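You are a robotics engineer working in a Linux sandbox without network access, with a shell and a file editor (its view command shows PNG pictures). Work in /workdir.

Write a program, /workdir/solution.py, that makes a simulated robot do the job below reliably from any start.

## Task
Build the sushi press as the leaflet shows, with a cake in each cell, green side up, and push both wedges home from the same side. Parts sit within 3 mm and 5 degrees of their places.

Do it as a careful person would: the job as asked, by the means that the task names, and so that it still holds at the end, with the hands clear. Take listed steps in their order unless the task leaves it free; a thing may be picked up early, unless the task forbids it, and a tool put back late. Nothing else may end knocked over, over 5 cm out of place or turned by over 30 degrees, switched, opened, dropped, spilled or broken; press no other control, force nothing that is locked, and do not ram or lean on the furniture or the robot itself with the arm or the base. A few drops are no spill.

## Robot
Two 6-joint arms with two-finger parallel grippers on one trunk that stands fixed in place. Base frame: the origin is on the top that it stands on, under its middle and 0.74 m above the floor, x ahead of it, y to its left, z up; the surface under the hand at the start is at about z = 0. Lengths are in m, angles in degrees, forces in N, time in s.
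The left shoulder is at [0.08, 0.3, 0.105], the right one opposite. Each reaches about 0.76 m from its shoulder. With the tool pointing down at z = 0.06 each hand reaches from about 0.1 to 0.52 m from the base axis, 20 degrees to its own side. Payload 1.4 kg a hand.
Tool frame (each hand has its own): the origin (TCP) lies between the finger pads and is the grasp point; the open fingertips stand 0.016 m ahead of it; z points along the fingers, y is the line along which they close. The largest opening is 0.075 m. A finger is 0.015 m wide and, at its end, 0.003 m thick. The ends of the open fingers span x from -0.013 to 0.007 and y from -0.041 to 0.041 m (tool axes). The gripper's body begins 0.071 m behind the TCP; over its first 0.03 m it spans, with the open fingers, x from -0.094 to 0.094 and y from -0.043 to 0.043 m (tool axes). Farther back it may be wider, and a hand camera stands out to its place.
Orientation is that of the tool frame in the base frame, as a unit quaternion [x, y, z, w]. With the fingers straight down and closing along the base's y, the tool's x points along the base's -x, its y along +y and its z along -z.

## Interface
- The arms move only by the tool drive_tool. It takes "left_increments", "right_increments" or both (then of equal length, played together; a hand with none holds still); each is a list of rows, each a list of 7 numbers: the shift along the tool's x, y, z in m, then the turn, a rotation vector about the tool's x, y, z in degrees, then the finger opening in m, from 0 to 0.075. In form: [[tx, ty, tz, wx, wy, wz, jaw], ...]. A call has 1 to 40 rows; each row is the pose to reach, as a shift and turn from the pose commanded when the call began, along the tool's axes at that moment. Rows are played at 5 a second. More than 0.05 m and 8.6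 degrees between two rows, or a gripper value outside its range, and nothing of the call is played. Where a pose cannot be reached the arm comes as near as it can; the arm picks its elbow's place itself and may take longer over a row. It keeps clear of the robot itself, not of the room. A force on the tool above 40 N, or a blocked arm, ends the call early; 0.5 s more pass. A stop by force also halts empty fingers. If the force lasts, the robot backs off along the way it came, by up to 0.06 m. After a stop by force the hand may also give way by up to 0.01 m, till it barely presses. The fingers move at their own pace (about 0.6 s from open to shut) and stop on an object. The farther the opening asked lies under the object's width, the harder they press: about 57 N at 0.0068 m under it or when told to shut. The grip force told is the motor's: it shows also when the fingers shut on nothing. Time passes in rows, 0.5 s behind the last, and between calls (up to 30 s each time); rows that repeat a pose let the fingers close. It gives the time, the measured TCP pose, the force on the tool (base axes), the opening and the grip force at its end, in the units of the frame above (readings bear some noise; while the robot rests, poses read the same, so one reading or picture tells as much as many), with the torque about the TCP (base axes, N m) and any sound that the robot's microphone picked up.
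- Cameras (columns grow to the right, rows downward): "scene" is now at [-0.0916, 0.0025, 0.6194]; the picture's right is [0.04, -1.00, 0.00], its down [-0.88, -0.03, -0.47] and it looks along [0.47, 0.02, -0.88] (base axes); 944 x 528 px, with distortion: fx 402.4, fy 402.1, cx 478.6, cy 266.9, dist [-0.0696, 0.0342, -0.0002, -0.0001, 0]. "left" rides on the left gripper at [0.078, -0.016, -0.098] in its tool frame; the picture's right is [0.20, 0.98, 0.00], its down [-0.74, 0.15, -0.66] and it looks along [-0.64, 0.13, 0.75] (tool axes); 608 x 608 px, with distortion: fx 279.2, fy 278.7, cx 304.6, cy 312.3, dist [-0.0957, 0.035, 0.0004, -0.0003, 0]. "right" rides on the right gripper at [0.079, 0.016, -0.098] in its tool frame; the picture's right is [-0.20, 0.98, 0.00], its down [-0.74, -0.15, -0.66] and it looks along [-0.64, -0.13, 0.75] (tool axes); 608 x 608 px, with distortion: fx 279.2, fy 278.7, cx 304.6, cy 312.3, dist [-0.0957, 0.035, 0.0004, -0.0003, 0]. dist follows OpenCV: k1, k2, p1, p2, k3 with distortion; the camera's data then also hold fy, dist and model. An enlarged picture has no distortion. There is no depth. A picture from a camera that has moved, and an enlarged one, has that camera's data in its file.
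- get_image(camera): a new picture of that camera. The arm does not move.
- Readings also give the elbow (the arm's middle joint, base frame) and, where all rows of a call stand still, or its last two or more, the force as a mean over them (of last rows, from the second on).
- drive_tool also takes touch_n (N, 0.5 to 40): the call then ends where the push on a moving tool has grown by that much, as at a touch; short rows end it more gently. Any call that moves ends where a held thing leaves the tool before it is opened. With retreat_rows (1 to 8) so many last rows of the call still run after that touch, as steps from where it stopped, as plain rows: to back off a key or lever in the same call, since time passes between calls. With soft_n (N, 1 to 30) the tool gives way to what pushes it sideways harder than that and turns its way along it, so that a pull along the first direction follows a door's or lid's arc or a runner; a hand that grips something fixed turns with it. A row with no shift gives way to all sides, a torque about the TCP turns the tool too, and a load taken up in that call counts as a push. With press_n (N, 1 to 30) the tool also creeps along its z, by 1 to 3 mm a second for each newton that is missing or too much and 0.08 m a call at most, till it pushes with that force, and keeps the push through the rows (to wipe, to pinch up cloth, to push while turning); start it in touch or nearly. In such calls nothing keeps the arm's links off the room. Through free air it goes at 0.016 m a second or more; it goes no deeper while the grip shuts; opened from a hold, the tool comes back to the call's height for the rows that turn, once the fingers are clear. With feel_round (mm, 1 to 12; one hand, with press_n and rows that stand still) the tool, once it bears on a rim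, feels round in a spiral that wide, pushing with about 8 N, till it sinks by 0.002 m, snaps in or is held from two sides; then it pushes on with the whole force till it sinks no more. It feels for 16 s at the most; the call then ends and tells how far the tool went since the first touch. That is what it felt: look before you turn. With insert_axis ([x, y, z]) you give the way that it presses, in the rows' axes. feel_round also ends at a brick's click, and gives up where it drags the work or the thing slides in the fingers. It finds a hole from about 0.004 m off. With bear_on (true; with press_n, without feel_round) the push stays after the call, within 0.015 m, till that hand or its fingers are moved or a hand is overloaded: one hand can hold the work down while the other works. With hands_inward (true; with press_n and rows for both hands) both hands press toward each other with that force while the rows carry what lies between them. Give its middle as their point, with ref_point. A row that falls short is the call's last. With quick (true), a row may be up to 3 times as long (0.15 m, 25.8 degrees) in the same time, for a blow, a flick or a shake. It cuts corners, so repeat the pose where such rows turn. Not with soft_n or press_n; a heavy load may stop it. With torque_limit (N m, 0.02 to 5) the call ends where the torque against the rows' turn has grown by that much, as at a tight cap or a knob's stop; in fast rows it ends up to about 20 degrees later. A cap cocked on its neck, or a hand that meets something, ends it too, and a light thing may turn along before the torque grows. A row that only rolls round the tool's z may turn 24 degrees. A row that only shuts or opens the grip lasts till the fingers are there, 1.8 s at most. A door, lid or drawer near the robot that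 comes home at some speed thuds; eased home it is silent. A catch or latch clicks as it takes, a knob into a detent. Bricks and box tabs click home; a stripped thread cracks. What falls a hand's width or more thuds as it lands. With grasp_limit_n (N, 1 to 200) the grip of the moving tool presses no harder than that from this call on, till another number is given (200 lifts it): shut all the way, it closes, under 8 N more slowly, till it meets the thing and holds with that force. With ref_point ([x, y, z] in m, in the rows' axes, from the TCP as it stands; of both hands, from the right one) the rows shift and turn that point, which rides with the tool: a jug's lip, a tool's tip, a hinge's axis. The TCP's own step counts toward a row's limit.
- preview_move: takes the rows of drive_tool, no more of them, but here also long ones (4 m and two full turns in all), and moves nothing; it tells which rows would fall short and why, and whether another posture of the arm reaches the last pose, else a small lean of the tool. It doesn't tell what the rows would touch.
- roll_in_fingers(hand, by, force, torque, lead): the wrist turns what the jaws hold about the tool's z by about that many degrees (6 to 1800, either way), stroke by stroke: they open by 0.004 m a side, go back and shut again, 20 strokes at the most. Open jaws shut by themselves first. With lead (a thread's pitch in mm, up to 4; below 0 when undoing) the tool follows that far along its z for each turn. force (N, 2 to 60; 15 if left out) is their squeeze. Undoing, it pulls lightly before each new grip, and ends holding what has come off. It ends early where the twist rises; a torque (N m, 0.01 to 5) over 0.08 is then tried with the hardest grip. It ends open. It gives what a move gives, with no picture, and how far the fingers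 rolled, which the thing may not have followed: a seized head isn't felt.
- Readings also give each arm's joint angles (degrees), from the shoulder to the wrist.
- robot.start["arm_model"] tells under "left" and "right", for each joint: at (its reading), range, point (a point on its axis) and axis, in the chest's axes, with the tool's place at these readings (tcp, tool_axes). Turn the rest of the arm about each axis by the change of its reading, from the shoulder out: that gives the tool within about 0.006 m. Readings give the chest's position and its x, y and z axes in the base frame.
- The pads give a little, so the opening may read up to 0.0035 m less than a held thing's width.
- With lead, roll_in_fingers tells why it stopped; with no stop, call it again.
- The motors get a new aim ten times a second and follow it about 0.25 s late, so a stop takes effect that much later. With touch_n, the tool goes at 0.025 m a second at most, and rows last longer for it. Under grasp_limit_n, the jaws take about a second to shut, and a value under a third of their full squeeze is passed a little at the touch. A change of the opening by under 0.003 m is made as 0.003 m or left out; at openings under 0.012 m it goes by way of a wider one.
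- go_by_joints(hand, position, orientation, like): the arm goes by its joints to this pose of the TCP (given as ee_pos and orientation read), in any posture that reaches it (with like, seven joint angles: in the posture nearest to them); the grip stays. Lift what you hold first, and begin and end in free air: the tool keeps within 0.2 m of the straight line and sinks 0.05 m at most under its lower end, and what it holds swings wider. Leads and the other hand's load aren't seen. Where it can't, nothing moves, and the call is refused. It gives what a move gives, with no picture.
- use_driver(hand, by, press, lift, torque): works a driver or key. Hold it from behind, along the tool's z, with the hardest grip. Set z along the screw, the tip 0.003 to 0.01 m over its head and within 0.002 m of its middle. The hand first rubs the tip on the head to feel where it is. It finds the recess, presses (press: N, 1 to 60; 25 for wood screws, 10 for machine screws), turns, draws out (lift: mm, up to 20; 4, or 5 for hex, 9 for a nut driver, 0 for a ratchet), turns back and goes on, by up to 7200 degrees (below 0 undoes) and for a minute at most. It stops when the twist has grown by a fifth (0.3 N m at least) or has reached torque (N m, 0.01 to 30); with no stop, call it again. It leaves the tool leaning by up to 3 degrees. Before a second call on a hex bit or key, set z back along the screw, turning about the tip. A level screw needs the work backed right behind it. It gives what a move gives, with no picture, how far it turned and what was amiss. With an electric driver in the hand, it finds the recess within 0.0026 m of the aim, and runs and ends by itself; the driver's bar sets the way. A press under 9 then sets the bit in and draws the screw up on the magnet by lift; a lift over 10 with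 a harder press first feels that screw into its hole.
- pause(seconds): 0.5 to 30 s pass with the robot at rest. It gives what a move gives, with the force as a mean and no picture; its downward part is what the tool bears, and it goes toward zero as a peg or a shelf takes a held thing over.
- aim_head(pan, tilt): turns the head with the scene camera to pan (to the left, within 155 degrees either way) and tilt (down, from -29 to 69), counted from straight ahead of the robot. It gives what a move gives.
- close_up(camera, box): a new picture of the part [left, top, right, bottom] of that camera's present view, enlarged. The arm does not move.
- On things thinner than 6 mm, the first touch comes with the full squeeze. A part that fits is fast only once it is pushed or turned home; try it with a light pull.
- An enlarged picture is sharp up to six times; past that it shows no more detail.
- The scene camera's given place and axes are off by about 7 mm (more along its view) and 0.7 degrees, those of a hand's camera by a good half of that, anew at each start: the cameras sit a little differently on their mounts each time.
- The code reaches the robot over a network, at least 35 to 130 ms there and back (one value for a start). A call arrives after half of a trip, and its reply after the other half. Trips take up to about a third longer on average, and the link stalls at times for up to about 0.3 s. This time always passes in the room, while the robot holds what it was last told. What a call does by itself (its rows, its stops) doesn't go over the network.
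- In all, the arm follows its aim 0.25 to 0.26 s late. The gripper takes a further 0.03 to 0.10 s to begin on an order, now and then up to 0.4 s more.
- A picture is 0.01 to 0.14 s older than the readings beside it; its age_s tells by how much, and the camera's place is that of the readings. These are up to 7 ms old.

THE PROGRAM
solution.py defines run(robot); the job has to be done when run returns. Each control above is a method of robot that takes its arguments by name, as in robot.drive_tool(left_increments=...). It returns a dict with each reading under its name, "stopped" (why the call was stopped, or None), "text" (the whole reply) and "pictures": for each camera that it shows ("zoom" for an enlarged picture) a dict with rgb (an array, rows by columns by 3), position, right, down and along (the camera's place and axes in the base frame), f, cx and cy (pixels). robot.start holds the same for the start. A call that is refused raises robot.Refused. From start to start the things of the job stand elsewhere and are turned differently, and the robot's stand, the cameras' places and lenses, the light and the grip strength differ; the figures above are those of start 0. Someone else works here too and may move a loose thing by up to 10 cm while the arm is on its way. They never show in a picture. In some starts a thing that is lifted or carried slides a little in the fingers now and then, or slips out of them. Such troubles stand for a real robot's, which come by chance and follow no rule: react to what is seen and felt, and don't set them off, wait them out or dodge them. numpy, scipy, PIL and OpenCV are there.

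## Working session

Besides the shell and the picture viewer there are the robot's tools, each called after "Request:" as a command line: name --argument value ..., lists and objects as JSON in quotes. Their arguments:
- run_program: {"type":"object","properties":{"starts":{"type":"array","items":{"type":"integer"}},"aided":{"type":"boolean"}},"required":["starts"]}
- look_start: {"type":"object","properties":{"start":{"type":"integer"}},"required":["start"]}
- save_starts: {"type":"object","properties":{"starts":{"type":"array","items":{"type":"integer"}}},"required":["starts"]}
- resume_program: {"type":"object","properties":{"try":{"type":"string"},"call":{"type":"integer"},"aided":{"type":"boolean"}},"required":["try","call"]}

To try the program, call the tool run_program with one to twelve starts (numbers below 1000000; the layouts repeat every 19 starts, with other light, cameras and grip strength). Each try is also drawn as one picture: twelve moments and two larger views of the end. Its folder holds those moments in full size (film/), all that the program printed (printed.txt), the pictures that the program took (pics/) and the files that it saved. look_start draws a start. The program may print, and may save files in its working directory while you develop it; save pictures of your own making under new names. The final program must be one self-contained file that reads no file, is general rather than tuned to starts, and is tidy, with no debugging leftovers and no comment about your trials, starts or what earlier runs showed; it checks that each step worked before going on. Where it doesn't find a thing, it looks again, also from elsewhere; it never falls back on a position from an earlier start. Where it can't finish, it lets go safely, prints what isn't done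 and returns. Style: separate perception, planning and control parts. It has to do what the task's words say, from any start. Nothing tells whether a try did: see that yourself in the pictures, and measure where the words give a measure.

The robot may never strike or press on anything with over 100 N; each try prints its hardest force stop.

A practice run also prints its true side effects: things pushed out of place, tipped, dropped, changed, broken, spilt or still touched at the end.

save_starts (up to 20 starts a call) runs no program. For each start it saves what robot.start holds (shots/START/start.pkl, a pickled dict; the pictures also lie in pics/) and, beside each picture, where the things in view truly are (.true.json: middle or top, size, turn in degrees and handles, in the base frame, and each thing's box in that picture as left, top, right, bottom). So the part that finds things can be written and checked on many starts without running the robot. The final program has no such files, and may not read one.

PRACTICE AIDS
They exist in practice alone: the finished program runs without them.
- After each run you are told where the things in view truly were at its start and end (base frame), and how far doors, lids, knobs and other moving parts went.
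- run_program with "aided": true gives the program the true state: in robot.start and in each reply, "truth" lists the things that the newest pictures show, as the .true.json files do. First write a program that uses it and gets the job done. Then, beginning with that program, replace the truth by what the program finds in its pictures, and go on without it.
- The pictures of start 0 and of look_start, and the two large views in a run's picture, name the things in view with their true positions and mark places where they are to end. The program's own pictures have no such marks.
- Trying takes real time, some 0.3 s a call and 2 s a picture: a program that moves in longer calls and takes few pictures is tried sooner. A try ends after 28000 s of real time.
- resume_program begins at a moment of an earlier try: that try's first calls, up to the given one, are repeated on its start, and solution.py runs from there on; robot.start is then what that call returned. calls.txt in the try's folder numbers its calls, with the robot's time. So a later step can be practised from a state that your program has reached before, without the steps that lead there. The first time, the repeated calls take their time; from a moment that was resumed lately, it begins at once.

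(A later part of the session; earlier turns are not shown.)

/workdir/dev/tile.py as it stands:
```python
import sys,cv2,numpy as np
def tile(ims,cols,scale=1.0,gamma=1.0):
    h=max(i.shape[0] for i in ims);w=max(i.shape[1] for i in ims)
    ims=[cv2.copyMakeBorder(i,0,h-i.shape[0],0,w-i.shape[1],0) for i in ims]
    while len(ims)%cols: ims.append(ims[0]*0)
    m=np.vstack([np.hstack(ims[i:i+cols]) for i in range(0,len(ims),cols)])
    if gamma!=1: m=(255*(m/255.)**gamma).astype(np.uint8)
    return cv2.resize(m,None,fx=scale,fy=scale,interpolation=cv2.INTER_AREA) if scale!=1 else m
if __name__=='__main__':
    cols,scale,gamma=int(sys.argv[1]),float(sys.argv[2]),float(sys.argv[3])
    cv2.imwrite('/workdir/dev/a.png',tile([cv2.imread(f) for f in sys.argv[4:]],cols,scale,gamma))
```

```bash
cd /workdir && cat src/62_eyes.py src/34_world.py
```

```text
# ======================================================================================
# Perception: taking pictures and keeping the world up to date
# ======================================================================================
SURE, GOOD, FAIR, POOR = 0.7, 0.52, 0.45, 0.35


def box_round(lens, camera, points, margin):
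    """The box of a camera's plain picture that holds the points and a margin (m) round them."""
    points = (np.asarray(points)[:, None] + margin * np.vstack([np.eye(3), -np.eye(3)])).reshape(-1, 3)
    local = apply(inverse(camera), points)
    flat = np.clip(local[:, :2] / np.maximum(local[:, 2:], 0.02), -1.4, 1.4)
    square = np.minimum((flat ** 2).sum(1, keepdims=True), 2.0)
    pixels = flat * (1 + lens['dist'][0] * square + lens['dist'][1] * square ** 2) * lens['f'] + (lens['cx'], lens['cy'])
    size = np.array(lens['rgb'].shape[1::-1])
    span = size * np.clip((np.ptp(np.clip(pixels, 0, size), axis=0) / size).max(), 0.22, 1)
    middle = (np.clip(pixels, 0, size).min(0) + np.clip(pixels, 0, size).max(0)) / 2
    corner = np.clip(middle - span / 2, 0, size - span)
    return [int(v) for v in np.r_[corner, corner + span]]


def carried_over(covariance, source, target):
    """The covariance of one frame's pose as felt in another frame."""
    A = adjoint(inverse(target) @ source)
    return A @ covariance @ A.T


def lengthwise(body):
    """A covariance for how little the long, plain edges of the bar tell about its place along them."""
    return spread((12 * (body.kind == 'bar'), 0, 0), 0)


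def seat_priors(slot, base, fall):
    """The ways in which a part may lie after it was let go that far out of its slot, the right one first."""
    body, home = slot.body, slot.body.T
    if body.kind == 'wedge':
        tipped = home @ shift(y=-10.75 * MM) @ turn(X, 6 * DEG) @ shift(y=7 * MM)
        return [Prior(body, spread((0.7, slack, 0.25), (tilt, 1, 1.5)), T)
                for T, slack, tilt in ((home, 2.5, 0.4), (tipped, 4, 1.2), (tipped @ shift(y=-10 * MM), 7, 3))]
    twist = min(4.0, 0.15 / body.shape.radius)
    priors = [Prior(body, spread(2 + out / (4 * MM), twist + out / (3 * MM), pose(body.shape.centre)), moved(home, out * base.T[:3, 2]))
              for out in dict.fromkeys((0.0, fall / 2, fall))]
    if body.kind == 'cake':
        tumbles = [turn(axis, angle * DEG) for axis in (X, Y) for angle in (30, -30, 60, -60, 90, -90)] + [OVERTURNED]
        priors += [Prior(body, spread(4, 8, pose(body.shape.centre)), home @ lying('cake', tumble)) for tumble in tumbles]
    return priors + [Prior(body, priors[0].covariance, T) for T in body.look_alikes()]


class Eyes:
    """Takes pictures and fits the world and the arms' calibrations to them."""

    def __init__(self, rig, arms, world):
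        self.rig, self.arms, self.world = rig, arms, world
        self.lenses, self.whites = rig.robot.start['pictures'], {}
        self.scene = self.scene_prior = None

    def _picture(self, name, camera=None, points=None, margin=0.0):
        lens = self.lenses[name]
        box = [0, 0, *lens['rgb'].shape[1::-1]] if points is None else box_round(lens, camera.T, points, margin)
        return self.rig.call('close_up', camera=name, box=box)['pictures']['zoom']

    def _classified(self, name, view, whole):
        """Whole pictures tell the colour of the table in this camera, by which materials are told apart."""
        whites = self.whites.setdefault(name, [])
        white = view.table_colour() if whole and len(whites) < 3 else None
        if white is not None:
            whites.append(white)
        view.classify(np.median(whites, axis=0) if whites else np.full(3, np.median(view.coarse)))
        return view

    def aim_head(self, pan):
        self.rig.call('aim_head', pan=float(pan), tilt=58.0)
        self.scene = None

    def scene_view(self, points=None, margin=0.0):
        picture = self._picture('scene', self.scene, points, margin)
        if self.scene is None:
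            self.scene = Node(told_pose(picture))
            self.scene_prior = Prior(self.scene, spread((5, 5, 8), 0.6))
        screens = [node for arm in self.arms.values() for node in arm.nodes()]
        return self._classified('scene', View(picture, self.scene, screens, 4 * MM), points is None)

    def hand_view(self, arm, points=None, margin=0.0):
        picture = self._picture(arm.side, arm.camera, points, margin)
        arm.update(told_pose(picture) @ inverse(arm.calibration.told_mount))
        screens = arm.nodes()
        for node in screens[len(LINKS):]:
            node.ride_on(arm.camera)
        view = View(picture, arm.camera, screens[:2] + screens[len(LINKS):-1], (1.2 if arm.calibrated else 4) * MM, True)
        return self._classified(arm.side, view, points is None)

    def _learn(self, arm, covariance):
        arm.calibration.learn(arm.q, arm.camera.T, covariance)

    def _expect(self, arm):
        mean, covariance = arm.calibration.expected_camera(arm.q)
        return Prior(arm.camera, covariance, mean)

    # ---------------------------------------------------------------- the scene camera
    def find_base(self):
        """Finds the base in the whole scene picture."""
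        view = self.scene_view()
        zone = self.world.zone() if self.world.home is not None else ((0.1, 0.6), (-0.45, 0.45))
        seated = self.world.press()[1:] if self.world.of_kind('base') else []
        found = search({'base': 1}, [view], [], zone, 0.25 if seated else 0.4)
        if not found:
            return None
        T = max((found[0].T @ flip for flip in symmetries('base')), key=lambda T: T[0, 1])
        if self.world.home is None:
            self.world.bodies.append(found[0])
            self.world.home = T[:3, 3] * (1, 1, 0)
        self.world.base.T = T
        return view

    def _follow_press(self, views=None):
        """Fits the press to the scene camera's views near its place; gives the agreement, or None if it is hidden."""
        base = self.world.base
        views = views or [self.scene_view(base.corners(), 10 * MM)]
        before, pairs = base.T, [(view, body) for view in views for body in self.world.press()]
        share, number, _ = locate(pairs, self.world.bodies, Prior(base, base.level_spread((2, 2, 0.01), (0.01, 0.01, 1))), 2)
        if share < POOR or number < 150 or np.abs(apply(before, base.shape.corners) - base.corners()).max() < 1.5 * MM:
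            base.T = before
        return share if number >= 150 else None

    def check_press(self, views=None):
        """Follows the press in the scene camera, and searches for it if it shows poorly; True if it has been moved."""
        base = self.world.base
        before, share = base.T, self._follow_press(views)
        if share is not None and share < GOOD:
            near = base.T
            rival = self.find_base() and self._follow_press(views)
            if not rival or rival < max(share + 0.05, FAIR):
                base.T = near
                if share < POOR:
                    raise Trouble('the press is not to be seen')
        return np.abs(apply(before, base.shape.corners) - base.corners()).max() > 4 * MM

    def survey(self, wide=None):
        """Looks the whole table over with the scene camera: forgets what has moved and searches for what is missing."""
        world, first = self.world, wide is not None
        (near, far), (right, left) = world.zone() * (1, 0.97) + ((0.06, 0), (0.04, 0))
        x, y = (near + far) / 2 - 0.04, world.home[1]
        views = [self.scene_view([(a, b, 0) for a in xs for b in ys], 10 * MM)
                 for xs in ((near, x), (x, far)) for ys in ((right + 0.08, y), (y, left - 0.08))]
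        views.append(wide or self.scene_view())
        if first:
            self._level_scene(views)
        else:
            self.check_press(views)
        for body in world.loose() + ([] if first else world.of_kind(*BOARDS)):
            traces = trace_all([(view, body) for view in views], world.bodies, 5)
            share, number = agreement(traces, 2.5)
            if share < 0.45 or number < 25:
                world.bodies.remove(body)
        for kinds in SEARCH_ROUNDS[1:]:
            self._search(kinds, views, 0.4 if kinds == BOARDS else 0.47)
            if first and kinds == BOARDS:
                self._level_scene(views)
                self._find_leaflet(views)
        if first:
            self._level_scene(views)
        return views[-1]

    def _search(self, kinds, views, least):
        """Searches for the missing things of some kinds; again after a find, which may have drawn attention from others."""
        world, found = self.world, True
        while found:
            found = search(world.missing(kinds), views, world.bodies, world.zone(), least)
            world.bodies += found

    def _level_scene(self, views):
        """Corrects the scene camera's pose so that the things found lie flat on the table."""
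        world, things = self.world, [body for body in self.world.bodies if body.kind != 'leaflet']
        for reach in (6, 4):
            priors = [(world.ground() if body.kind in RESTS else Ground([])).resting_prior(body, 20, 5) for body in things]
            refine([(view, body) for view in views for body in things], world.bodies, priors + [self.scene_prior], reach)
        for body in world.of_kind('base', *BOARDS):
            body.T = Ground([]).resting_prior(body, 1, 1).mean

    def _find_leaflet(self, views):
        """The leaflet stands behind the press; where it isn't made out, the arms keep further off."""
        leaflet = Body('leaflet', pose(self.world.home + (0.16, 0, 0)))
        prior = Prior(leaflet, spread((18, 18, 1), (0.3, 1, 4)))
        if locate([(view, leaflet) for view in views], self.world.bodies + [leaflet], prior, 5)[0] < GOOD:
            leaflet.T = moved(prior.mean, -0.02 * X)
        self.world.bodies.append(leaflet)

    # ---------------------------------------------------------------- the hands' cameras
    def fit_press(self, arm, views, without=None):
        """Finds where the hand's camera is against the press; False if the press doesn't show as it should."""
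        pairs = [(view, body) for view in views for body in self.world.press() if body is not without]
        before, prior = arm.camera.T, self._expect(arm)
        wider = Prior(arm.camera, prior.covariance + carried_over(spread((1.5, 1.5, 0.5), 0.3), self.world.base.T, before), prior.mean)
        share, number, _ = locate(pairs, self.world.bodies, wider, 3 if arm.calibrated else 8)
        if share < (POOR if arm.calibrated else FAIR) or number < 100:
            arm.camera.T = before
            return False
        self._learn(arm, refine(pairs, self.world.bodies, [prior], 4)[1][arm.camera])
        return True

    def fit_pushed_press(self, arm, view):
        """The same for a press that the hand may have shifted or tilted, from which the arm must not learn."""
        prior, play = self._expect(arm), spread((1.5, 4, 0.5), (1.2, 0.2, 1.2))
        prior = Prior(arm.camera, prior.covariance + carried_over(play, self.world.base.T, arm.camera.T), arm.camera.T)
        return locate([(view, body) for body in self.world.press()], self.world.bodies, prior, 5)[0] > POOR

    def _likeliest(self, view, priors, handicap, enough):
        """Fits a body from each prior, unless the first agrees well enough; gives the best one's agreement and number.

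        Rice is full of edges, so a cake is judged by where its green shows as well.
        """
        body, fits = priors[0].node, []
        for prior in priors:
            body.T = prior.mean
            share, number, _ = locate([(view, body)], self.world.bodies, prior, 4)
            share *= number / (number + 5)
            green = view.green_match(self.world.bodies) if body.kind == 'cake' else 0.0
            fits.append((share + green - handicap * bool(fits), share, len(fits), body.T))
            if fits[0][1] > enough and body.kind != 'cake':
                break
        _, share, which, body.T = max(fits, key=lambda fit: fit[0])
        return share, which

    def fit_held(self, arm, view):
        """Finds how the held part sits in the fingers: as it was taken, or slid between the pads. False if it doesn't show."""
        body, taken = arm.held, arm.camera.T @ arm.held_at
        pads = inverse(taken) @ arm.tool() @ PAD
        guesses = [(0, (0.7, 1.2, 0.7), (1, 1, 1)), (0, (6, 1.5, 6), (1.5, 10, 1.5))]
        if body.kind == 'cake':
            body.shape = squashed_cake(int(np.abs(pads[:3, 1]).argmax()), min(1.0, round(arm.width() / arm.held_width, 2)))
            guesses += [(tip, (4, 1.5, 4), (1.5, 10, 1.5)) for tip in (25, -25, 50, -50)]
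        priors = [Prior(body, spread(shifts, turns, pads) + lengthwise(body) / 3, taken @ pads @ turn(Y, tip * DEG) @ inverse(pads))
                  for tip, shifts, turns in guesses]
        share, slid = self._likeliest(view, priors, 0.08, SURE - 0.05)
        seen = share > (FAIR if slid else POOR)
        if not seen:
            body.T = taken
        elif slid and share > GOOD:
            arm.held_at = body.local
        return seen

    def fit_bar_ends(self, arm):
        """Finds how far along it the bar is held. Its ends show only in the scene camera."""
        bar, before = arm.held, arm.held.T
        view = self.scene_view(bar.corners(), 15 * MM)
        share, number, _ = locate([(view, bar)], self.world.bodies, Prior(bar, spread(2, 1) + lengthwise(bar)), 4)
        along = (inverse(before) @ bar.T)[0, 3] if share > GOOD and number > 100 else 0.0
        bar.T = before @ shift(x=along)

    def learn_from_grip(self, arm, grip):
        """The part's faces lie against the pads, which shows where the camera is on the hand."""
        mount = inverse(arm.held.T @ grip.square) @ arm.camera.T
        arm.calibration.learn_mount(mount, spread((50, 0.5, 50), (1, 30, 1), inverse(mount) @ PAD))
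        arm.calibration.pin(arm.q, arm.camera.T)

    def fit_loose(self, arm, body):
        """Finds a loose part near where it should be, from close by; False if it isn't there."""
        world, view = self.world, self.hand_view(arm, body.corners(), 22 * MM)
        camera_prior, fits = self._expect(arm), []
        for T in [body.T] + body.look_alikes():
            body.T = T
            prior = world.ground().resting_prior(body, 2, 2)
            prior = Prior(body, prior.covariance + lengthwise(body), prior.mean)
            play = carried_over(camera_prior.covariance, arm.camera.T, T) + spread(1.5, min(4.0, 0.1 / body.shape.radius))
            share, number, _ = locate([(view, body)], world.bodies, Prior(body, prior.covariance + play), 5)
            fits.append((support(share, number) * (0.95 if fits else 1), share, number, prior, body.T))
        _, share, number, prior, body.T = max(fits, key=lambda fit: fit[0])
        if share < SURE - 0.1 * (body.kind != 'wedge'):
            rival = self._search_near(body, [view], 40 * MM)
            if rival and rival.agreement > share + 0.03:
                body.T = rival.T
                return True
        if share < GOOD or number < 40:
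            return False
        before = arm.camera.T, body.T
        covariances = refine([(view, body)], world.bodies, [camera_prior, prior], 4)[1]
        if camera_prior.cost() + prior.cost() < 25:
            self._learn(arm, covariances[arm.camera])
        else:
            arm.camera.T, body.T = before
        return True

    def _search_near(self, body, views, reach):
        others = [b for b in self.world.bodies if b is not body]
        found = search({body.kind: 1}, views, others, body.middle()[:2, None] + (-reach, reach))
        return found[0] if found else None

    def find_again(self, arm, body):
        """Searches the hand's whole picture for a part that has gone from its place; forgets it if it isn't there."""
        found = self._search_near(body, [self.hand_view(arm)], 0.14)
        if found:
            body.T = found.T
        else:
            self.world.forget(body)

    def fit_seated(self, arm, slot, fall):
        """Finds a part that was let go that far out of its slot; False if it doesn't show near there."""
        body, base = slot.body, self.world.base
        view = self.hand_view(arm, body.corners(), 30 * MM)
        self.fit_press(arm, [view], without=body)
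        home = body.T
        handicap, enough = 0.12 if body.kind == 'cake' else 0.04, 1.0 if body.kind == 'wedge' else SURE
        share, _ = self._likeliest(view, seat_priors(slot, base, fall), handicap, enough)
        others = [other for other in self.world.bodies if other is not body]
        seen = share > FAIR and (body.kind != 'cake' or view.green_match(self.world.bodies) > view.green_match(others))
        if not seen:
            body.T = home
        return seen

    def search_missing(self, arm):
        """Searches the hand's whole picture for whatever is missing; gives the view."""
        view = self.hand_view(arm)
        for kinds in SEARCH_ROUNDS[2:]:
            self._search(kinds, [view], 0.5)
        return view


# ======================================================================================
# Perception: what is known of the table
# ======================================================================================
PLAY = {'cake': ((7, 7, 9), 9), 'lid': ((2.5, 2.5, 3), 4), 'bar': ((3, 3, 3), 4), 'wedge': ((1.5, 0.8, 1.5), 3.8)}
# The wedges go 1.75 mm deeper than the leaflet draws them, so that their heavy heads cannot tip them over the bar's edge.
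WEDGE_Y = -6 + 1.75


class Slot:
    """A part's place in the base's frame, as the leaflet shows it.

    Counted in mm from there along `way`, the part is well outside at `clear` and meets its neighbours at `entry`.
    Where the fingers have no room, it may be let go short of its place by one of `drops`.
    """

    def __init__(self, name, kind, position, across, clear, entry, drops=(0,), way=Z):
        self.name, self.kind, self.way, self.body, self.visit = name, kind, way, None, None
        self.local = pose(np.array(position) * MM) @ turn(Z, 90 * DEG * across)
        self.clear, self.entry, self.drops = clear * MM, entry * MM, np.array(drops) * MM

    def poses(self, base, out=0.0):
        """The equivalent poses of the part, that far out of its place."""
        return [base.T @ moved(self.local, out * self.way) @ flip for flip in symmetries(self.kind)]

    def pose_for(self, base, body):
        return min(self.poses(base), key=lambda T: distance(T, body.T)[1])

    def offset(self, base, body):
        """How the body lies against its place: the shift of its middle in the base's frame, and its turn."""
        T = self.pose_for(base, body)
        return (body.middle() - apply(T, body.shape.centre)) @ base.T[:3, :3], distance(T, body.T)[1]

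    def is_near(self, base, point, reach):
        return np.linalg.norm(apply(self.poses(base)[0], SHAPES[self.kind].centre) - point) < reach

    def holds(self, base, body, plays=PLAY):
        """Whether the body shows in its place, within the play that the press leaves it."""
        offset, angle = self.offset(base, body)
        shifts, degrees = plays.get(self.kind, ((2, 2, 2), 4))
        return body.kind == self.kind and (np.abs(offset) < np.multiply(shifts, MM)).all() and angle < degrees * DEG

    def has_taken(self, base, body):
        """The same, but a wedge need only be in its post."""
        return self.holds(base, body, {**PLAY, 'wedge': ((4, 20, 5), 14)})


def leaflet_slots():
    sides = (('left', -1), ('right', 1))
    return ([Slot(f'{name} long wall', 'long wall', (0, s * GROOVE_Y, SLAB_TOP), False, 18, 6)
             for name, s in (('far', 1), ('near', -1))]
            + [Slot(f'{name} {kind}', kind, (s * x, 0, FLOOR_TOP), True, 46, 19.4, (0, 4, 8, 12))
               for kind, x in (('end wall', END_WALL_X), ('divider', DIVIDER_X)) for name, s in sides]
            + [Slot(f'{name} cake', 'cake', (s * CELL_PITCH, 0, FLOOR_TOP), False, 46, 38, (25, 28, 31))
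               for name, s in (('middle', 0),) + sides]
            + [Slot('lid', 'lid', (0, 0, 58), False, 17, 8), Slot('bar', 'bar', (0, 0, 96), False, 54, 46)]
            + [Slot(f'{name} wedge', 'wedge', (s * POST_X, WEDGE_Y, 109.8), False, 46, 34, (3.5,), unit((0, -1, 0.06)))
               for name, s in sides])


FLOOR = Shape([block(both(2000), both(2000), (-500, 0))])
# Round the press's own part of the table nothing is looked at: the arms keep off the wall and high above the sides.
WORK_ZONE = np.array([(-0.40, 0.34), (-0.62, 0.62)])
SURROUNDINGS = Shape([block((370, 900), both(1500), (0, 900))]
                     + [block(xs, (s * 625, s * 1500), (0, top)) for s in (-1, 1) for xs, top in (((-900, 400), 110), ((20, 400), 300))])


class World:
    """The things found so far. Parts in the press ride on its base, and a held part rides on the hand's camera."""

    def __init__(self):
        self.bodies, self.slots, self.home, self.lost_at = [], leaflet_slots(), None, None

    def of_kind(self, *kinds):
        return [body for body in self.bodies if body.kind in kinds]

    @property
    def base(self):
        return self.of_kind('base')[0]

    def press(self):
        return [self.base] + [slot.body for slot in self.slots if slot.body]

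    def loose(self):
        return [body for body in self.bodies if body.kind in RESTS and body.carrier is None]

    def missing(self, kinds):
        return {kind: COUNTS[kind] - len(self.of_kind(kind)) for kind in kinds if len(self.of_kind(kind)) < COUNTS[kind]}

    def forget(self, body):
        self.bodies.remove(body)
        self.lost_at = body.middle()

    def on_press(self, body):
        """Whether a loose part lies on the press or in it."""
        points = apply(inverse(self.base.T) @ body.T, body.shape.face_points)
        return ((np.abs(points[:, :2]) < self.base.shape.high[:2]).all(1) & (points[:, 2] > SLAB_TOP * MM)).mean() > 0.3

    def zone(self):
        return WORK_ZONE + self.home[:2, None]

    def ground(self, without=None):
        return Ground(b for b in self.of_kind(*BOARDS) + self.press() if b is not without)

    def unfinished(self):
        return [slot for slot in self.slots if not (slot.body and slot.holds(self.base, slot.body))]

    def seat(self, slot, body):
        body.ride_on(self.base)
        body.T, slot.body = slot.pose_for(self.base, body), body

    def obstacles(self, without=None):
        nodes = [Node(np.eye(4), FLOOR), Node(np.eye(4), ROBOT_STAND)]
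        if self.home is not None:
            nodes.append(Node(pose(self.home), SURROUNDINGS))
        for board in self.of_kind('mould board'):
            nodes.append(Node(max((board.T @ turn(Z, k * 90 * DEG) for k in range(4)), key=lambda T: T[0, 0]), RACKS))
        return nodes + [Node(body.T, LEAFLET_STAND) if body.kind == 'leaflet' else body
                        for body in self.bodies if body is not without]
```

```bash
cd /workdir && cat src/32_search.py; sed -n 1,60p src/22_robot_shapes.py; ls runs/037_start12/ov | sed -n 1,400p | awk -F_ '$1>=366 && $1<=396' | tr '\n' ' '
```

```text
# ======================================================================================
# Perception: searching pictures for things
# ======================================================================================
MAIN_MATERIAL = {'base': PALE, 'mould board': BOARD, 'cake board': BOARD, 'cake': GREEN, 'bar': ORANGE, 'wedge': DARK}
SEARCH_ROUNDS = (('base',), ('mould board', 'cake board'), ('long wall', 'lid', 'bar', 'cake'),
                 ('end wall', 'divider'), ('wedge',))
BOARDS = SEARCH_ROUNDS[1]
# Colours are matched to plain shapes, of which no part hides another.
PLAIN_SHAPES = {**SHAPES, 'cake': Shape([block(both(22.3), both(24.6), zs, material)
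                                         for zs, material in (((0, 23), RICE), ((23, 29), GREEN))], 2 * MM)}
# Turns about its middle that leave a thing's outline much the same.
LOOK_ALIKES = {**dict.fromkeys(('long wall', 'end wall', 'divider'), [OVERTURNED]),
               'cake': [turn(Z, 90 * DEG)], 'wedge': [ON_END, inverse(ON_END)]}


class Body(Node):
    """A thing on the table, with the poses in which it was set down and the grips (tool poses) that failed on it."""
    rested, failed_grips = (), ()

    def __init__(self, kind, T):
        super().__init__(T, SHAPES[kind])
        self.kind, self.agreement, self.support, self.quality = kind, 0.0, 0.0, 0.0

    def middle(self):
        return apply(self.T, self.shape.centre)

    def corners(self):
        return apply(self.T, self.shape.corners)

    def look_alikes(self):
        middle = pose(self.shape.centre)
        return [self.T @ middle @ flip @ inverse(middle) for flip in LOOK_ALIKES.get(self.kind, ())]

    def level_spread(self, shifts, turns):
        """A covariance with deviations along and round the world's axes, at the thing's middle."""
        return spread(shifts, turns, inverse(self.T) @ pose(self.middle()))


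class Ground:
    """The height of what is known to stand on the table."""

    def __init__(self, bodies):
        self.bodies = list(bodies)

    def height(self, spots):
        spots = np.c_[np.asarray(spots)[:, :2], np.zeros(len(spots))]
        eye, heights = np.r_[spots[:, :2].mean(0), 100.0], np.zeros(len(spots))
        for body in self.bodies:
            heights = np.maximum(heights, eye[2] * (1 - body.shape.entry(body.T, eye, spots)[0]))
        return heights

    def lift(self, body, eye):
        """Draws a body toward the eye till it no longer sinks into the ground; False if there was no need."""
        points, toward = apply(body.T, body.shape.face_points), (eye - body.middle()) / (eye - body.middle())[2]
        for rise in np.arange(14) * MM:
            raised = points + rise * toward
            if (self.height(raised) - raised[:, 2] > 1.5 * MM).mean() < 0.02:
                body.T = moved(body.T, (rise + MM * (rise > 0)) * toward)
                return rise > 0
        return False

    def resting_prior(self, body, slack, twist):
        """Keeps a body flat on what is under it, unless that is uneven. Slack (mm) and twist (degrees) are level play."""
        middle, up = body.middle(), body.T[:3, np.abs(body.T[2, :3]).argmax()]
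        lean = skew(up * np.sign(up[2])) @ Z
        level = pose(middle, rotation(lean)) @ pose(-middle) @ body.T
        corners = apply(level, body.shape.corners)
        bottom = corners[:, 2].min()
        feet = corners[corners[:, 2] < bottom + 3 * MM]
        heights = self.height(np.vstack([middle, feet + 0.08 * (middle - feet)]))
        if np.ptp(heights) < 2 * MM and np.linalg.norm(lean) < 7 * DEG and abs(heights[0] - bottom) < 12 * MM:
            play = 3 if body.kind == 'wedge' else 0.5
            return Prior(body, body.level_spread((slack, slack, 0.6), (play, play, twist)), moved(level, (heights[0] - bottom) * Z))
        play = min(8.0, 0.3 / body.shape.radius)
        return Prior(body, body.level_spread((slack + 1, slack + 1, 4), (play, play, twist)))


class Evidence:
    """How each pixel of a view speaks for or against a material. What is explained says nothing, but a cake may lie on the press."""

    def __init__(self, view, explained):
        self.view = view
        press = [body for body in explained if body.kind == 'base' or body.carrier in explained]
        cake_like = cv2.blur(view.chances[..., GREEN] + view.chances[..., RICE], (5, 5)) > 0.6
        strange = cake_like & view.covered(press, 2 * MM) & ~view.covered([body for body in explained if body.kind == 'cake'], 4 * MM)
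        self.free = ~view.covered(explained, 2 * MM) | strange
        self.free[[0, -1]], self.free[:, [0, -1]] = False, False
        self.within, self.beside = (np.vstack(np.moveaxis(layers, -1, 0) * self.free)
                                    for layers in ((view.chances + view.likeness) / 2 - 0.5, 0.5 - view.chances))

    def score(self, shape, turns, spots, margin, detail):
        """For poses given as rotations and positions: how well the colours fit inside the outline and just beyond it."""
        view, camera, height = self.view, self.view.camera.T, len(self.free)
        turns, spots = camera[:3, :3].T @ turns, apply(inverse(camera), spots)
        eyes = np.float32(-(spots[:, None] @ turns)[:, 0])
        lens = np.array([[view.focal[0], 0, view.middle[0]], [0, view.focal[1], view.middle[1]], [0, 0, 2]])
        turns, spots = np.float32(lens @ turns), np.float32(spots @ lens.T)

        def facing(points, normals):
            return eyes @ np.float32(normals.T) - np.float32((points * normals).sum(1))

        def mean(layers, points, materials, weights):
            u, v, w = (spots[:, k, None] + turns[..., k, :] @ np.float32(points.T) for k in range(3))
            values = cv2.remap(layers, u / w, np.clip(v / w, 0, height - 1) + np.float32(materials * height), cv2.INTER_NEAREST)
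            return np.einsum('ij,ij->i', values, weights) / (weights.sum(1) + 1e-9)
        points, normals = shape.face_points[:detail], shape.face_normals[:detail]
        inside = mean(self.within, points, shape.face_materials[:detail], np.maximum(facing(points, normals), 0))
        rim = np.nonzero(shape.convex)[0]
        rim = rim[::max(1, round(0.8 * len(rim) / detail))]
        points, normals = shape.points[rim], shape.normals[rim]
        outline = np.float32(facing(points, normals[:, 0]) * facing(points, normals[:, 1]) < 0)
        outward = normals.sum(1) / np.linalg.norm(normals.sum(1), axis=1, keepdims=True)
        return inside + mean(self.beside, points + margin * outward, shape.flank_materials[rim, 0], outline)

    def seeds(self, kind, height, ground, zone, spacing, sharper):
        """Spots of the zone where a thing's middle, at that height, would show near pixels of its colour."""
        view = self.view
        coloured = (view.chances[..., MAIN_MATERIAL.get(kind, PALE)] > 0.5) & self.free
        coloured = cv2.morphologyEx(coloured.astype(np.uint8), cv2.MORPH_OPEN, np.ones((2, 2), np.uint8))
        grid = np.stack(np.meshgrid(*[np.arange(low, high, spacing) for low, high in zone], [0.0]), -1).reshape(-1, 3)
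        grid = grid[view.inside(view.project(grid + height * Z), -60)]
        for other in sharper:
            grid = grid[~other.inside(other.project(grid + height * Z), 50)]
        if not len(grid) or not coloured.any():
            return grid[:0]
        grid[:, 2] = ground.height(grid)
        on_press = grid[:, 2] > (SLAB_TOP + 2) * MM
        if on_press.any():
            grid[on_press, 2] = np.max([ground.height(grid[on_press] + k * 8 * MM * X) for k in range(-3, 4)], axis=0)
        away = cv2.distanceTransform(1 - coloured, cv2.DIST_L2, 3)[..., None] * 2
        pixels, depth = view.project(grid + height * Z), np.linalg.norm(grid - view.camera.T[:3, 3], axis=1)
        reach = {'base': 12, 'cake': 8, 'mould board': 30, 'cake board': 30}.get(kind, 3) * MM
        return grid[view.inside(pixels) & (view.look_up(away, pixels, 0) * depth / view.focal[0] < reach)][:30000]

    def sightings(self, kind, ground, zone, most, sharper):
        """The poses that the colours suggest where no sharper view shows, each with its score."""
        shape, rng, found = PLAIN_SHAPES[kind], np.random.default_rng(0), []
        spacing = 15 * MM if kind in BOARDS else 10 * MM if kind == 'base' else 5.5 * MM
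        margin, step = 0.6 * spacing, min(15 * DEG, 2 * spacing / shape.radius)
        for rest, turns in RESTS.get(kind, [(UPRIGHT, 0)]):
            T = lying(kind, rest)
            coloured = apply(T, shape.face_points[shape.face_materials == MAIN_MATERIAL.get(kind, PALE)])
            seeds = self.seeds(kind, np.median(coloured[:, 2]), ground, zone, spacing, sharper)
            if not len(seeds):
                continue
            yaws = np.arange(0, math.pi if kind != 'wedge' and abs(rest[2, 2]) > 0.9 else 2 * math.pi, step)
            scores = np.array([self.score(shape, P[:3, :3], seeds + P[:3, 3], margin, 64)
                               for P in (turn(Z, yaw) @ T for yaw in yaws)])
            for _ in range(most):
                i, j = np.unravel_index(scores.argmax(), scores.shape)
                if scores[i, j] < 0.2:
                    break
                spot, yaw = seeds[j], yaws[i]
                for width, slip in ((0.6, 0), (0.15, 0.3), (0.25, 0)):
                    spots = spot + rng.normal(size=(120, 3)) * width * spacing * np.array([1, 1, 0])
                    spots += np.outer(rng.normal(size=120) * slip * shape.radius, (math.cos(yaw), math.sin(yaw), 0))
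                    angles = yaw + rng.normal(size=120) * width * step
                    spins = Rotation.from_rotvec(np.outer(angles, Z)).as_matrix()
                    tried = self.score(shape, spins @ T[:3, :3], spots + spins @ T[:3, 3], 0.6 * margin, 150)
                    spot, yaw = spots[tried.argmax()], angles[tried.argmax()]
                found.append((float(tried.max()) - 0.03 * (turns > 0), kind, lying(kind, rest, spot, yaw)))
                alike = np.abs(np.angle(np.exp(2j * math.pi * (yaws - yaws[i]) / (yaws[-1] + step)))) < 50 * DEG
                alike |= kind == 'cake'
                scores[np.ix_(alike, np.linalg.norm(seeds - seeds[j], axis=1) < 0.45 * shape.radius)] = -1
        return found


def overlap(a, b):
    """Whether two bodies claim the same space."""
    def inside(one, other):
        points = apply(inverse(other.T) @ one.T, one.shape.face_points)
        return ((points > other.shape.low - 2 * MM) & (points < other.shape.high + 2 * MM)).all(1).mean()
    return max(inside(a, b), inside(b, a)) > 0.25


def rate(body, views, known, ground, score):
    """Fits a sighted body to the pictures' edges, on what is under it, and notes how good a find it is."""
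    for _ in range(2):
        prior = ground.resting_prior(body, 2 + 0.02 * body.shape.radius / MM, min(6.0, 0.25 / body.shape.radius))
        body.agreement, number, _ = locate([(view, body) for view in views], known + [body], prior, 2)
        if body.agreement < 0.3 or not ground.lift(body, views[0].camera.T[:3, 3]):
            break
    body.quality = (0.75 * body.agreement + 0.25 * score) * number / (number + 8)
    body.support = support(body.agreement, number)
    return body


def search(wanted, views, known, zone, least=0.5):
    """Looks for things, given as {kind: how many}, that the known bodies don't explain. Gives the new bodies.

    The last view is the widest; large things are sighted in that one alone, small ones in the first that shows them.
    """
    ground, sightings = Ground(b for b in known if b.kind in ('base',) + BOARDS or b.carrier in known), []
    for number, view in enumerate(views if wanted else ()):
        evidence = Evidence(view, [b for b in known if b.kind not in BOARDS or wanted.keys() & BOARDS])
        for kind, count in wanted.items():
            large = SHAPES[kind].radius > 75 * MM
            if not large or view is views[-1]:
                sightings += evidence.sightings(kind, ground, zone, count + 3, [] if large else views[:number])
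    tried, fitted = [], []

    def worth_trying(score, body):
        rivals = [(s, other) for s, other in tried if overlap(body, other)]
        twin = any(other.kind == body.kind and np.less(distance(body.T, other.T @ flip), (10 * MM, 20 * DEG)).all()
                   for _, other in rivals for flip in symmetries(body.kind))
        if rivals:
            return not twin and len(rivals) < 6 and score > rivals[0][0] - 0.2
        return sum(b.kind == body.kind and b.quality > least + 0.12 for b in best_of(fitted, wanted)) < wanted[body.kind]
    waiting = [(score, Body(kind, T)) for score, kind, T in sorted(sightings, key=lambda s: -s[0]) if score > 0.3]
    for score, body in waiting * 2:
        if body.agreement or not worth_trying(score, body):
            continue
        tried.append((score, Body(body.kind, body.T)))
        rate(body, views, known, ground, score)
        if body.kind == 'cake' and score > 0.55 or body.agreement > 0.35:
            twins = [rate(Body(body.kind, T), views, known, ground, score) for T in body.look_alikes()]
            body = max([body] + twins, key=lambda b: b.support)
        if body.quality > least:
            fitted.append(body)
    return best_of(fitted, wanted)


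def best_of(bodies, wanted):
    chosen = []
    for body in sorted(bodies, key=lambda b: -b.quality):
        if sum(b.kind == body.kind for b in chosen) < wanted[body.kind] and not any(overlap(body, b) for b in chosen):
            chosen.append(body)
    return chosen


def symmetries(kind):
    return [np.eye(4)] if kind == 'wedge' else [np.eye(4), turn(Z, math.pi)]



# ======================================================================================
# Perception: the robot's own shape (mm, in the frames of its links)
# ======================================================================================
def skin(solids, spacing):
    """Points over the surface of solids."""
    points = []
    for solid in solids:
        for a, b, c in solid.facets:
            n = math.ceil(max(np.linalg.norm(e) for e in (b - a, c - b, a - c)) / spacing * 1.5)
            i, j = np.triu_indices(n + 1)
            points.append(a + np.outer(i / n, b - a) + np.outer((j - i) / n, c - a))
    points = np.vstack(points)
    first = np.unique(np.round(points / spacing), axis=0, return_index=True)[1]
    return np.vstack([points[first]] + [solid.corners for solid in solids])


def finger_solids(sign):
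    """A finger whose pad lies in the plane y = 0."""
    layers = [((-4, 7), 3, 16), ((-18, 7), 7, 0), ((-39, 7), 14, -20), ((-60, 7), 21, -35),
              ((-97, 7), 28, -49), ((-97, 7), 28, -70)]
    layers = [(xs, (0, sign * thickness), z) for xs, thickness, z in layers]
    return [loft(layers[:3]), loft(layers[2:4]), loft(layers[3:])]


def round_rod(radius, centre, zs):
    return Solid([(centre[0] + radius * math.cos(a), centre[1] + radius * math.sin(a), z)
                  for a in (np.arange(8) + 0.5) * math.pi / 4 for z in zs])


FINGERS = {sign: Shape(finger_solids(sign)) for sign in (1, -1)}
PALM = Shape([block((-97, 7), both(46), (-87, -62)), block((-100, -70), both(16), (-110, -87)),
              round_rod(31, (-44, 0), (-190, -87)), block((-15, 85), both(20), (-130, -113))])
CAMERA_BODY = Shape([block(both(22), both(22), (-28, -1))])
LINKS = {0: Shape([round_rod(42, (0, 0), (-105, -45)), block((-35, 55), both(42), (-45, 35))]),
         1: Shape([block(both(33), both(36), (30, 70)), block(both(27), both(28), (70, 190)),
                   block(both(36), both(42), (190, 302))]),
         2: Shape([block((-40, 75), both(48), (-40, 95)), block((70, 285), both(38), (25, 95))]),
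         3: Shape([block((-35, 110), both(36), (-35, 100))])}
ROBOT_STAND = Shape([round_rod(56, (0, 0), (0, 60)), loft([(both(35), both(35), 60), ((-140, 10), both(60), 700)])]
                    + [block((22, 98), both(102, y), (0, 7)) for y in (300, -300)])


369_096_loose.jpg 371_097_loose.jpg 373_098_loose.jpg 375_099_loose.jpg 382_100_held.jpg 388_101_held.jpg 388_102_press.jpg 389_103_ends.jpg 396_104_seated.jpg 
```

```bash
cd /workdir && d=runs/037_start12/ov; python3 dev/tile.py 3 0.7 1 $d/369_096_loose.jpg $d/373_098_loose.jpg $d/382_100_held.jpg $d/388_101_held.jpg $d/389_103_ends.jpg $d/396_104_seated.jpg; grep -n "'bar'" src/24_shapes.py; grep -n -A8 "^def bar" src/24_shapes.py; cat src/30_vision.py | sed -n '/^class Trace/,$p'
```

```text
78:          'bar': Shape(bar_solids(), 2 * MM),
93:         'bar': [(UPRIGHT, 0), (ON_FACE, 2)],
95:COUNTS = {'base': 1, 'mould board': 1, 'cake board': 1, 'long wall': 2, 'lid': 1, 'bar': 1, 'cake': 3,
44:def bar_solids():
45-    solids = [block(both(POST_X - 11), both(15), (0, 14), ORANGE)]
46-    for s in (-1, 1):
47-        solids.append(block((s * (POST_X + 11), s * 141), both(15), (0, 14), ORANGE))
48-        solids += [block(both(11, s * POST_X), (t * 9, t * 15), (0, 14), ORANGE) for t in (-1, 1)]
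49-    return solids
50-
51-
52-def wedge_solids():
class Trace:
    """The visible edge points of one body in one view, and the picture's edges near them."""

    def __init__(self, view, body, bodies, most=700):
        self.view, self.body = view, body
        shape, T = body.shape, inverse(view.camera.T) @ body.T
        local = apply(T, shape.points)
        rays = local / np.linalg.norm(local, axis=1, keepdims=True)
        facing = -np.einsum('nki,ni->nk', shape.normals @ T[:3, :3].T, rays)
        end_on = np.abs(((shape.tangents @ T[:3, :3].T) * rays).sum(1)) > 0.97
        shown = (facing.max(1) > 0) & ~end_on & ~(shape.blunt & (facing.min(1) > 0))
        keep = np.nonzero((local[:, 2] > NEAREST) & view.inside(view.pixels(local)) & shown)[0]
        keep = keep[::max(1, len(keep) // (2 * most))]
        keep = keep[view.unhidden(apply(body.T, shape.points[keep]), bodies)]
        self.index = keep[::max(1, round(len(keep) / most))]
        self.facing = facing[self.index]
        self.points = self._rounded(rays[self.index] @ T[:3, :3])
        self.grain = float(np.clip(0.35 * MM * view.focal[0] / np.median(local[:, 2]), 1.0, 2.5))
        if len(self.index):
            self._expect(bodies)

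    def _rounded(self, rays):
        """Where the edges show, as they are a little rounded: outlines where the rays graze them, creases midway."""
        shape = self.body.shape
        normals, tangents = shape.normals[self.index], shape.tangents[self.index]
        outward, grazed = normals.sum(1), np.cross(tangents, rays)
        shown = np.where(self.facing.min(1, keepdims=True) < 0, grazed * (grazed * outward).sum(1, keepdims=True), outward)
        shown /= np.linalg.norm(shown, axis=1, keepdims=True) + 1e-12
        axis = outward / np.maximum(1 + (normals[:, 0] * normals[:, 1]).sum(1, keepdims=True), 0.5)
        return shape.points[self.index] + EDGE_RADIUS * shape.convex[self.index, None] * (shown - axis)

    def _frame(self):
        """Each point's pixel, the edge's direction there and its pixels to the mm."""
        view, T = self.view, inverse(self.view.camera.T) @ self.body.T
        origin = view.pixels(apply(T, self.points))
        along = view.pixels(apply(T, self.points + MM * self.body.shape.tangents[self.index])) - origin
        scale = np.linalg.norm(along, axis=1, keepdims=True)
        return origin, along / scale, scale

    def _expect(self, bodies):
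        """What should show on the inner and on the outer side of each point."""
        view, shape, rows = self.view, self.body.shape, np.arange(len(self.index))
        origin, along, _ = self._frame()
        front, across = self.facing.argmax(1), along[:, ::-1] * (1, -1)
        inward = view.project(apply(self.body.T, self.points + MM * shape.flanks[self.index, front])) - origin
        self.inward = np.sign((inward * across).sum(1))
        self.inner = shape.flank_materials[self.index][rows, front]
        beside = view.camera.T[:3, 3] + view.rays(origin - 3 * self.inward[:, None] * across)
        self.alike = view.materials_toward(beside, bodies) == self.inner

    def _colour_weights(self, grid):
        """How well the colours on both sides of each place across the edge suit it."""
        step, material = 3 * self.inward[:, None, None] * self.across[:, None], self.inner[:, None]
        inner = self.view.look_up(self.view.likeness, grid + step, material)
        outer = np.where(self.alike[:, None], self.view.look_up(self.view.likeness, grid - step, material),
                         1 - 0.85 * self.view.look_up(self.view.chances, grid - step, material))
        least = 0.15 + self.view.glare * GLOSS[material]
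        return least + (1 - least) * inner * outer

    def measure(self, reach):
        """Looks across each edge point, that many pixels both ways."""
        view = self.view
        self.origin, along, scale = self._frame()
        self.across = along[:, ::-1] * (1, -1)
        steps = np.arange(-reach - 2, reach + 3)
        grid = self.origin[:, None] + steps[:, None] * self.across[:, None]
        aside = (np.clip(0.8 * scale, 1.0, 3.0) * along)[:, None]
        rows = [sample(view.smooth, grid + k * aside) for k in (-1, 0, 1)]
        profile = sum(rows) / 3
        slope = np.linalg.norm(profile[:, 2:] - profile[:, :-2], axis=2) / 2
        drift = np.linalg.norm(rows[2] - rows[0], axis=2)[:, 1:-1] / (2 * np.linalg.norm(aside, axis=2))
        contrast = np.maximum(slope - drift, 0) / (profile[:, 1:-1].mean(2) + 40)
        before, here, after = slope[:, :-2], slope[:, 1:-1], slope[:, 2:]
        strength = np.where((here >= before) & (here > after), contrast[:, 1:-1], 0)
        self.strength = strength ** 2 / (strength ** 2 + 0.025 ** 2) * self._colour_weights(grid[:, 2:-2])
        self.offsets = steps[2:-2] + np.clip((after - before) / np.maximum(2 * (2 * here - before - after), 1e-6), -0.5, 0.5)
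        best = np.argsort(-self.strength, axis=1)[:, :6]
        self.peak_strength = np.take_along_axis(self.strength, best, 1)
        self.peak_offsets = np.take_along_axis(self.offsets, best, 1)

    def linearise(self):
        """How far each point has moved across its edge, and how that changes with the pose of each node concerned."""
        view, body = self.view, self.body
        T = inverse(view.camera.T) @ body.T
        local = apply(T, self.points)
        gone = ((view.pixels(local) - self.origin) * self.across).sum(1)
        g = self.across * view.focal / local[:, 2:]
        g = np.c_[g, -(g * local[:, :2]).sum(1) / local[:, 2]]
        h = g @ T[:3, :3]
        slopes = {body: np.c_[h, np.cross(self.points, h)], view.camera: -np.c_[g, np.cross(local, g)]}
        if body.carrier is not None:
            slopes[body.carrier] = slopes.get(body.carrier, 0) + slopes[body] @ adjoint(inverse(body.local))
        return gone, slopes

    def weights(self):
        """What each point counts. The edges of a cake's stalks may show one upon another, and then count once."""
        if self.body.kind != 'cake':
            return np.ones(len(self.index))
        spacing = 2 * np.median(self._frame()[2])
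        return 1 / np.maximum(1 - np.linalg.norm(self.origin[:, None] - self.origin, axis=2) / spacing, 0).sum(1)

    def pull(self, gone, width):
        """The offset to the likely edge of each point, and how far it is to be trusted."""
        gaps = self.peak_offsets - gone[:, None]
        weights = self.peak_strength * np.exp(-0.5 * (gaps / (width * self.grain)) ** 2)
        total = weights.sum(1)
        return (weights * gaps).sum(1) / np.maximum(total, 1e-9), total / (total + 0.15), weights.max(1)


def spread(shifts, turns, about=None):
    """The covariance of a pose from deviations (mm, degrees) along and round the axes of a frame given in its own."""
    C = np.diag(np.r_[np.broadcast_to(shifts, 3) * MM, np.broadcast_to(turns, 3) * DEG] ** 2)
    return C if about is None else adjoint(about) @ C @ adjoint(about).T


def adjoint(T):
    A = np.kron(np.eye(2), T[:3, :3])
    A[:3, 3:] = skew(T[:3, 3]) @ T[:3, :3]
    return A


class Prior:
    """What is known of a node's pose beforehand."""

    def __init__(self, node, covariance, mean=None):
        self.node, self.covariance, self.weight = node, covariance, np.linalg.inv(covariance)
        self.mean = node.T if mean is None else mean

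    def error(self):
        return to_twist(inverse(self.mean) @ self.node.T)

    def cost(self):
        return float(self.error() @ self.weight @ self.error())


def noise(trace):
    """The deviation of one edge point in pixels, widened because neighbours err alike."""
    depth = np.linalg.norm(trace.view.camera.T[:3, 3] - trace.body.T[:3, 3])
    return (1.2 + 0.4 * MM * trace.view.focal[0] / max(depth, 0.1)) * max(1.0, len(trace.index) / 150) ** 0.5


def adjust(traces, priors, widths):
    """Moves the nodes that have a prior till the edges fit; gives each node's covariance."""
    span = {prior.node: slice(6 * i, 6 * i + 6) for i, prior in enumerate(priors)}
    for width in widths:
        A, b = np.zeros((6 * len(span),) * 2), np.zeros(6 * len(span))
        for trace in traces:
            gone, slopes = trace.linearise()
            gap, trust, _ = trace.pull(gone, width)
            for node in span.keys() & slopes.keys():
                weighted = slopes[node].T * trust / (noise(trace) ** 2 + width ** 2)
                b[span[node]] += weighted @ gap
                for other in span.keys() & slopes.keys():
                    A[span[node], span[other]] += weighted @ slopes[other]
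        for prior in priors:
            A[span[prior.node], span[prior.node]] += prior.weight
            b[span[prior.node]] -= prior.weight @ prior.error()
        step = np.linalg.solve(A, b)
        for node, part in span.items():
            node.T = node.T @ from_twist(step[part])
    C = np.linalg.inv(A)
    return {node: C[part, part] for node, part in span.items()}


def trace_all(pairs, bodies, reach, most=700):
    traces = [Trace(view, body, bodies, most) for view, body in pairs if view.shows(body)]
    traces = [trace for trace in traces if len(trace.index) >= 6]
    for trace in traces:
        trace.measure(round(reach * trace.grain))
    return traces


def agreement(traces, width=1.2):
    """The share of the edge points that lie on an edge of the picture, and their number."""
    if not traces:
        return 0.0, 0
    hits = np.concatenate([trace.pull(trace.linearise()[0], width)[2] / trace.body.shape.crispness for trace in traces])
    weights = np.concatenate([trace.weights() for trace in traces])
    return float(hits @ weights / weights.sum()), round(weights.sum())


def support(share, number):
    """How many more edge points agree than would by chance. This tells poses apart that have most edges in common."""
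    return (share - 0.3) * number


def refine(pairs, bodies, priors, reach=6):
    """Fits from a good start. Pairs are (view, body); bodies are all that may hide others."""
    traces = trace_all(pairs, bodies, reach)
    covariances = adjust(traces, priors, [reach / 2, reach / 3, 1.5, 1.5, 1.2, 1.2, 1.0, 1.0])
    return traces, covariances


def proposals(pairs, bodies, prior, count):
    """The likeliest distinct poses of one node within its prior."""
    node, root = prior.node, np.linalg.cholesky(prior.covariance)
    traces = trace_all(pairs, bodies, 1, max(60, 360 // len(pairs)))
    if not traces:
        return [node.T]
    J = np.vstack([trace.linearise()[1][node] for trace in traces]) @ root
    reach = int(np.clip(2.8 * np.percentile(np.linalg.norm(J, axis=1), 80), 6, 90))
    for trace in traces:
        trace.measure(reach)
    strength = np.vstack([t.strength for t in traces])
    padded, rows = np.pad(strength, ((0, 0), (1, 1))), np.arange(len(J))
    rng = np.random.default_rng(0)
    draws = rng.normal(size=(2500, 6)) * rng.uniform(0.3, 1.4, (2500, 1))
    width = max(reach / 12, 1.5)
    while True:
        field = ndimage.grey_dilation(padded, structure=-0.35 * (np.arange(-int(2 * width), int(2 * width) + 1)[None] / width) ** 2)
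        field = np.maximum(field, 0).astype(np.float32)
        columns = np.clip(np.rint(draws @ J.T).astype(int) + reach + 1, 0, 2 * reach + 2)
        score = field[rows, columns].mean(1) - 0.003 * (draws ** 2).sum(1)
        kept = []
        for i in np.argsort(-score)[:400]:
            if all(np.abs(J[::7] @ (draws[i] - k)).mean() > max(0.6 * width, 1.5) for k in kept):
                kept.append(draws[i])
            if len(kept) == 16:
                break
        if width <= 1.5:
            return [node.T @ from_twist(root @ k) for k in kept[:count]]
        jitter = np.linalg.cholesky(np.linalg.inv(J.T @ J / len(J) / (0.5 * width) ** 2 + 6 * np.eye(6)))
        draws = np.repeat(kept, 80, 0)
        draws += rng.normal(size=draws.shape) @ jitter.T * rng.uniform(0, 1.3, (len(draws), 1))
        width = max(width / 1.7, 1.5)


def locate(pairs, bodies, prior, count=3):
    """Finds one node within its prior; gives the agreement, the number of edge points and the covariance."""
    node, results = prior.node, []
    for T in proposals(pairs, bodies, prior, count):
        node.T = T
        refine(pairs, bodies, [prior], 7)
        traces, covariances = refine(pairs, bodies, [prior], 4)
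        share, number = agreement(traces)
        results.append((share - 0.002 * prior.cost(), share, number, covariances[node], node.T))
    _, share, number, covariance, node.T = max(results, key=lambda r: r[0])
    return share, number, covariance
```

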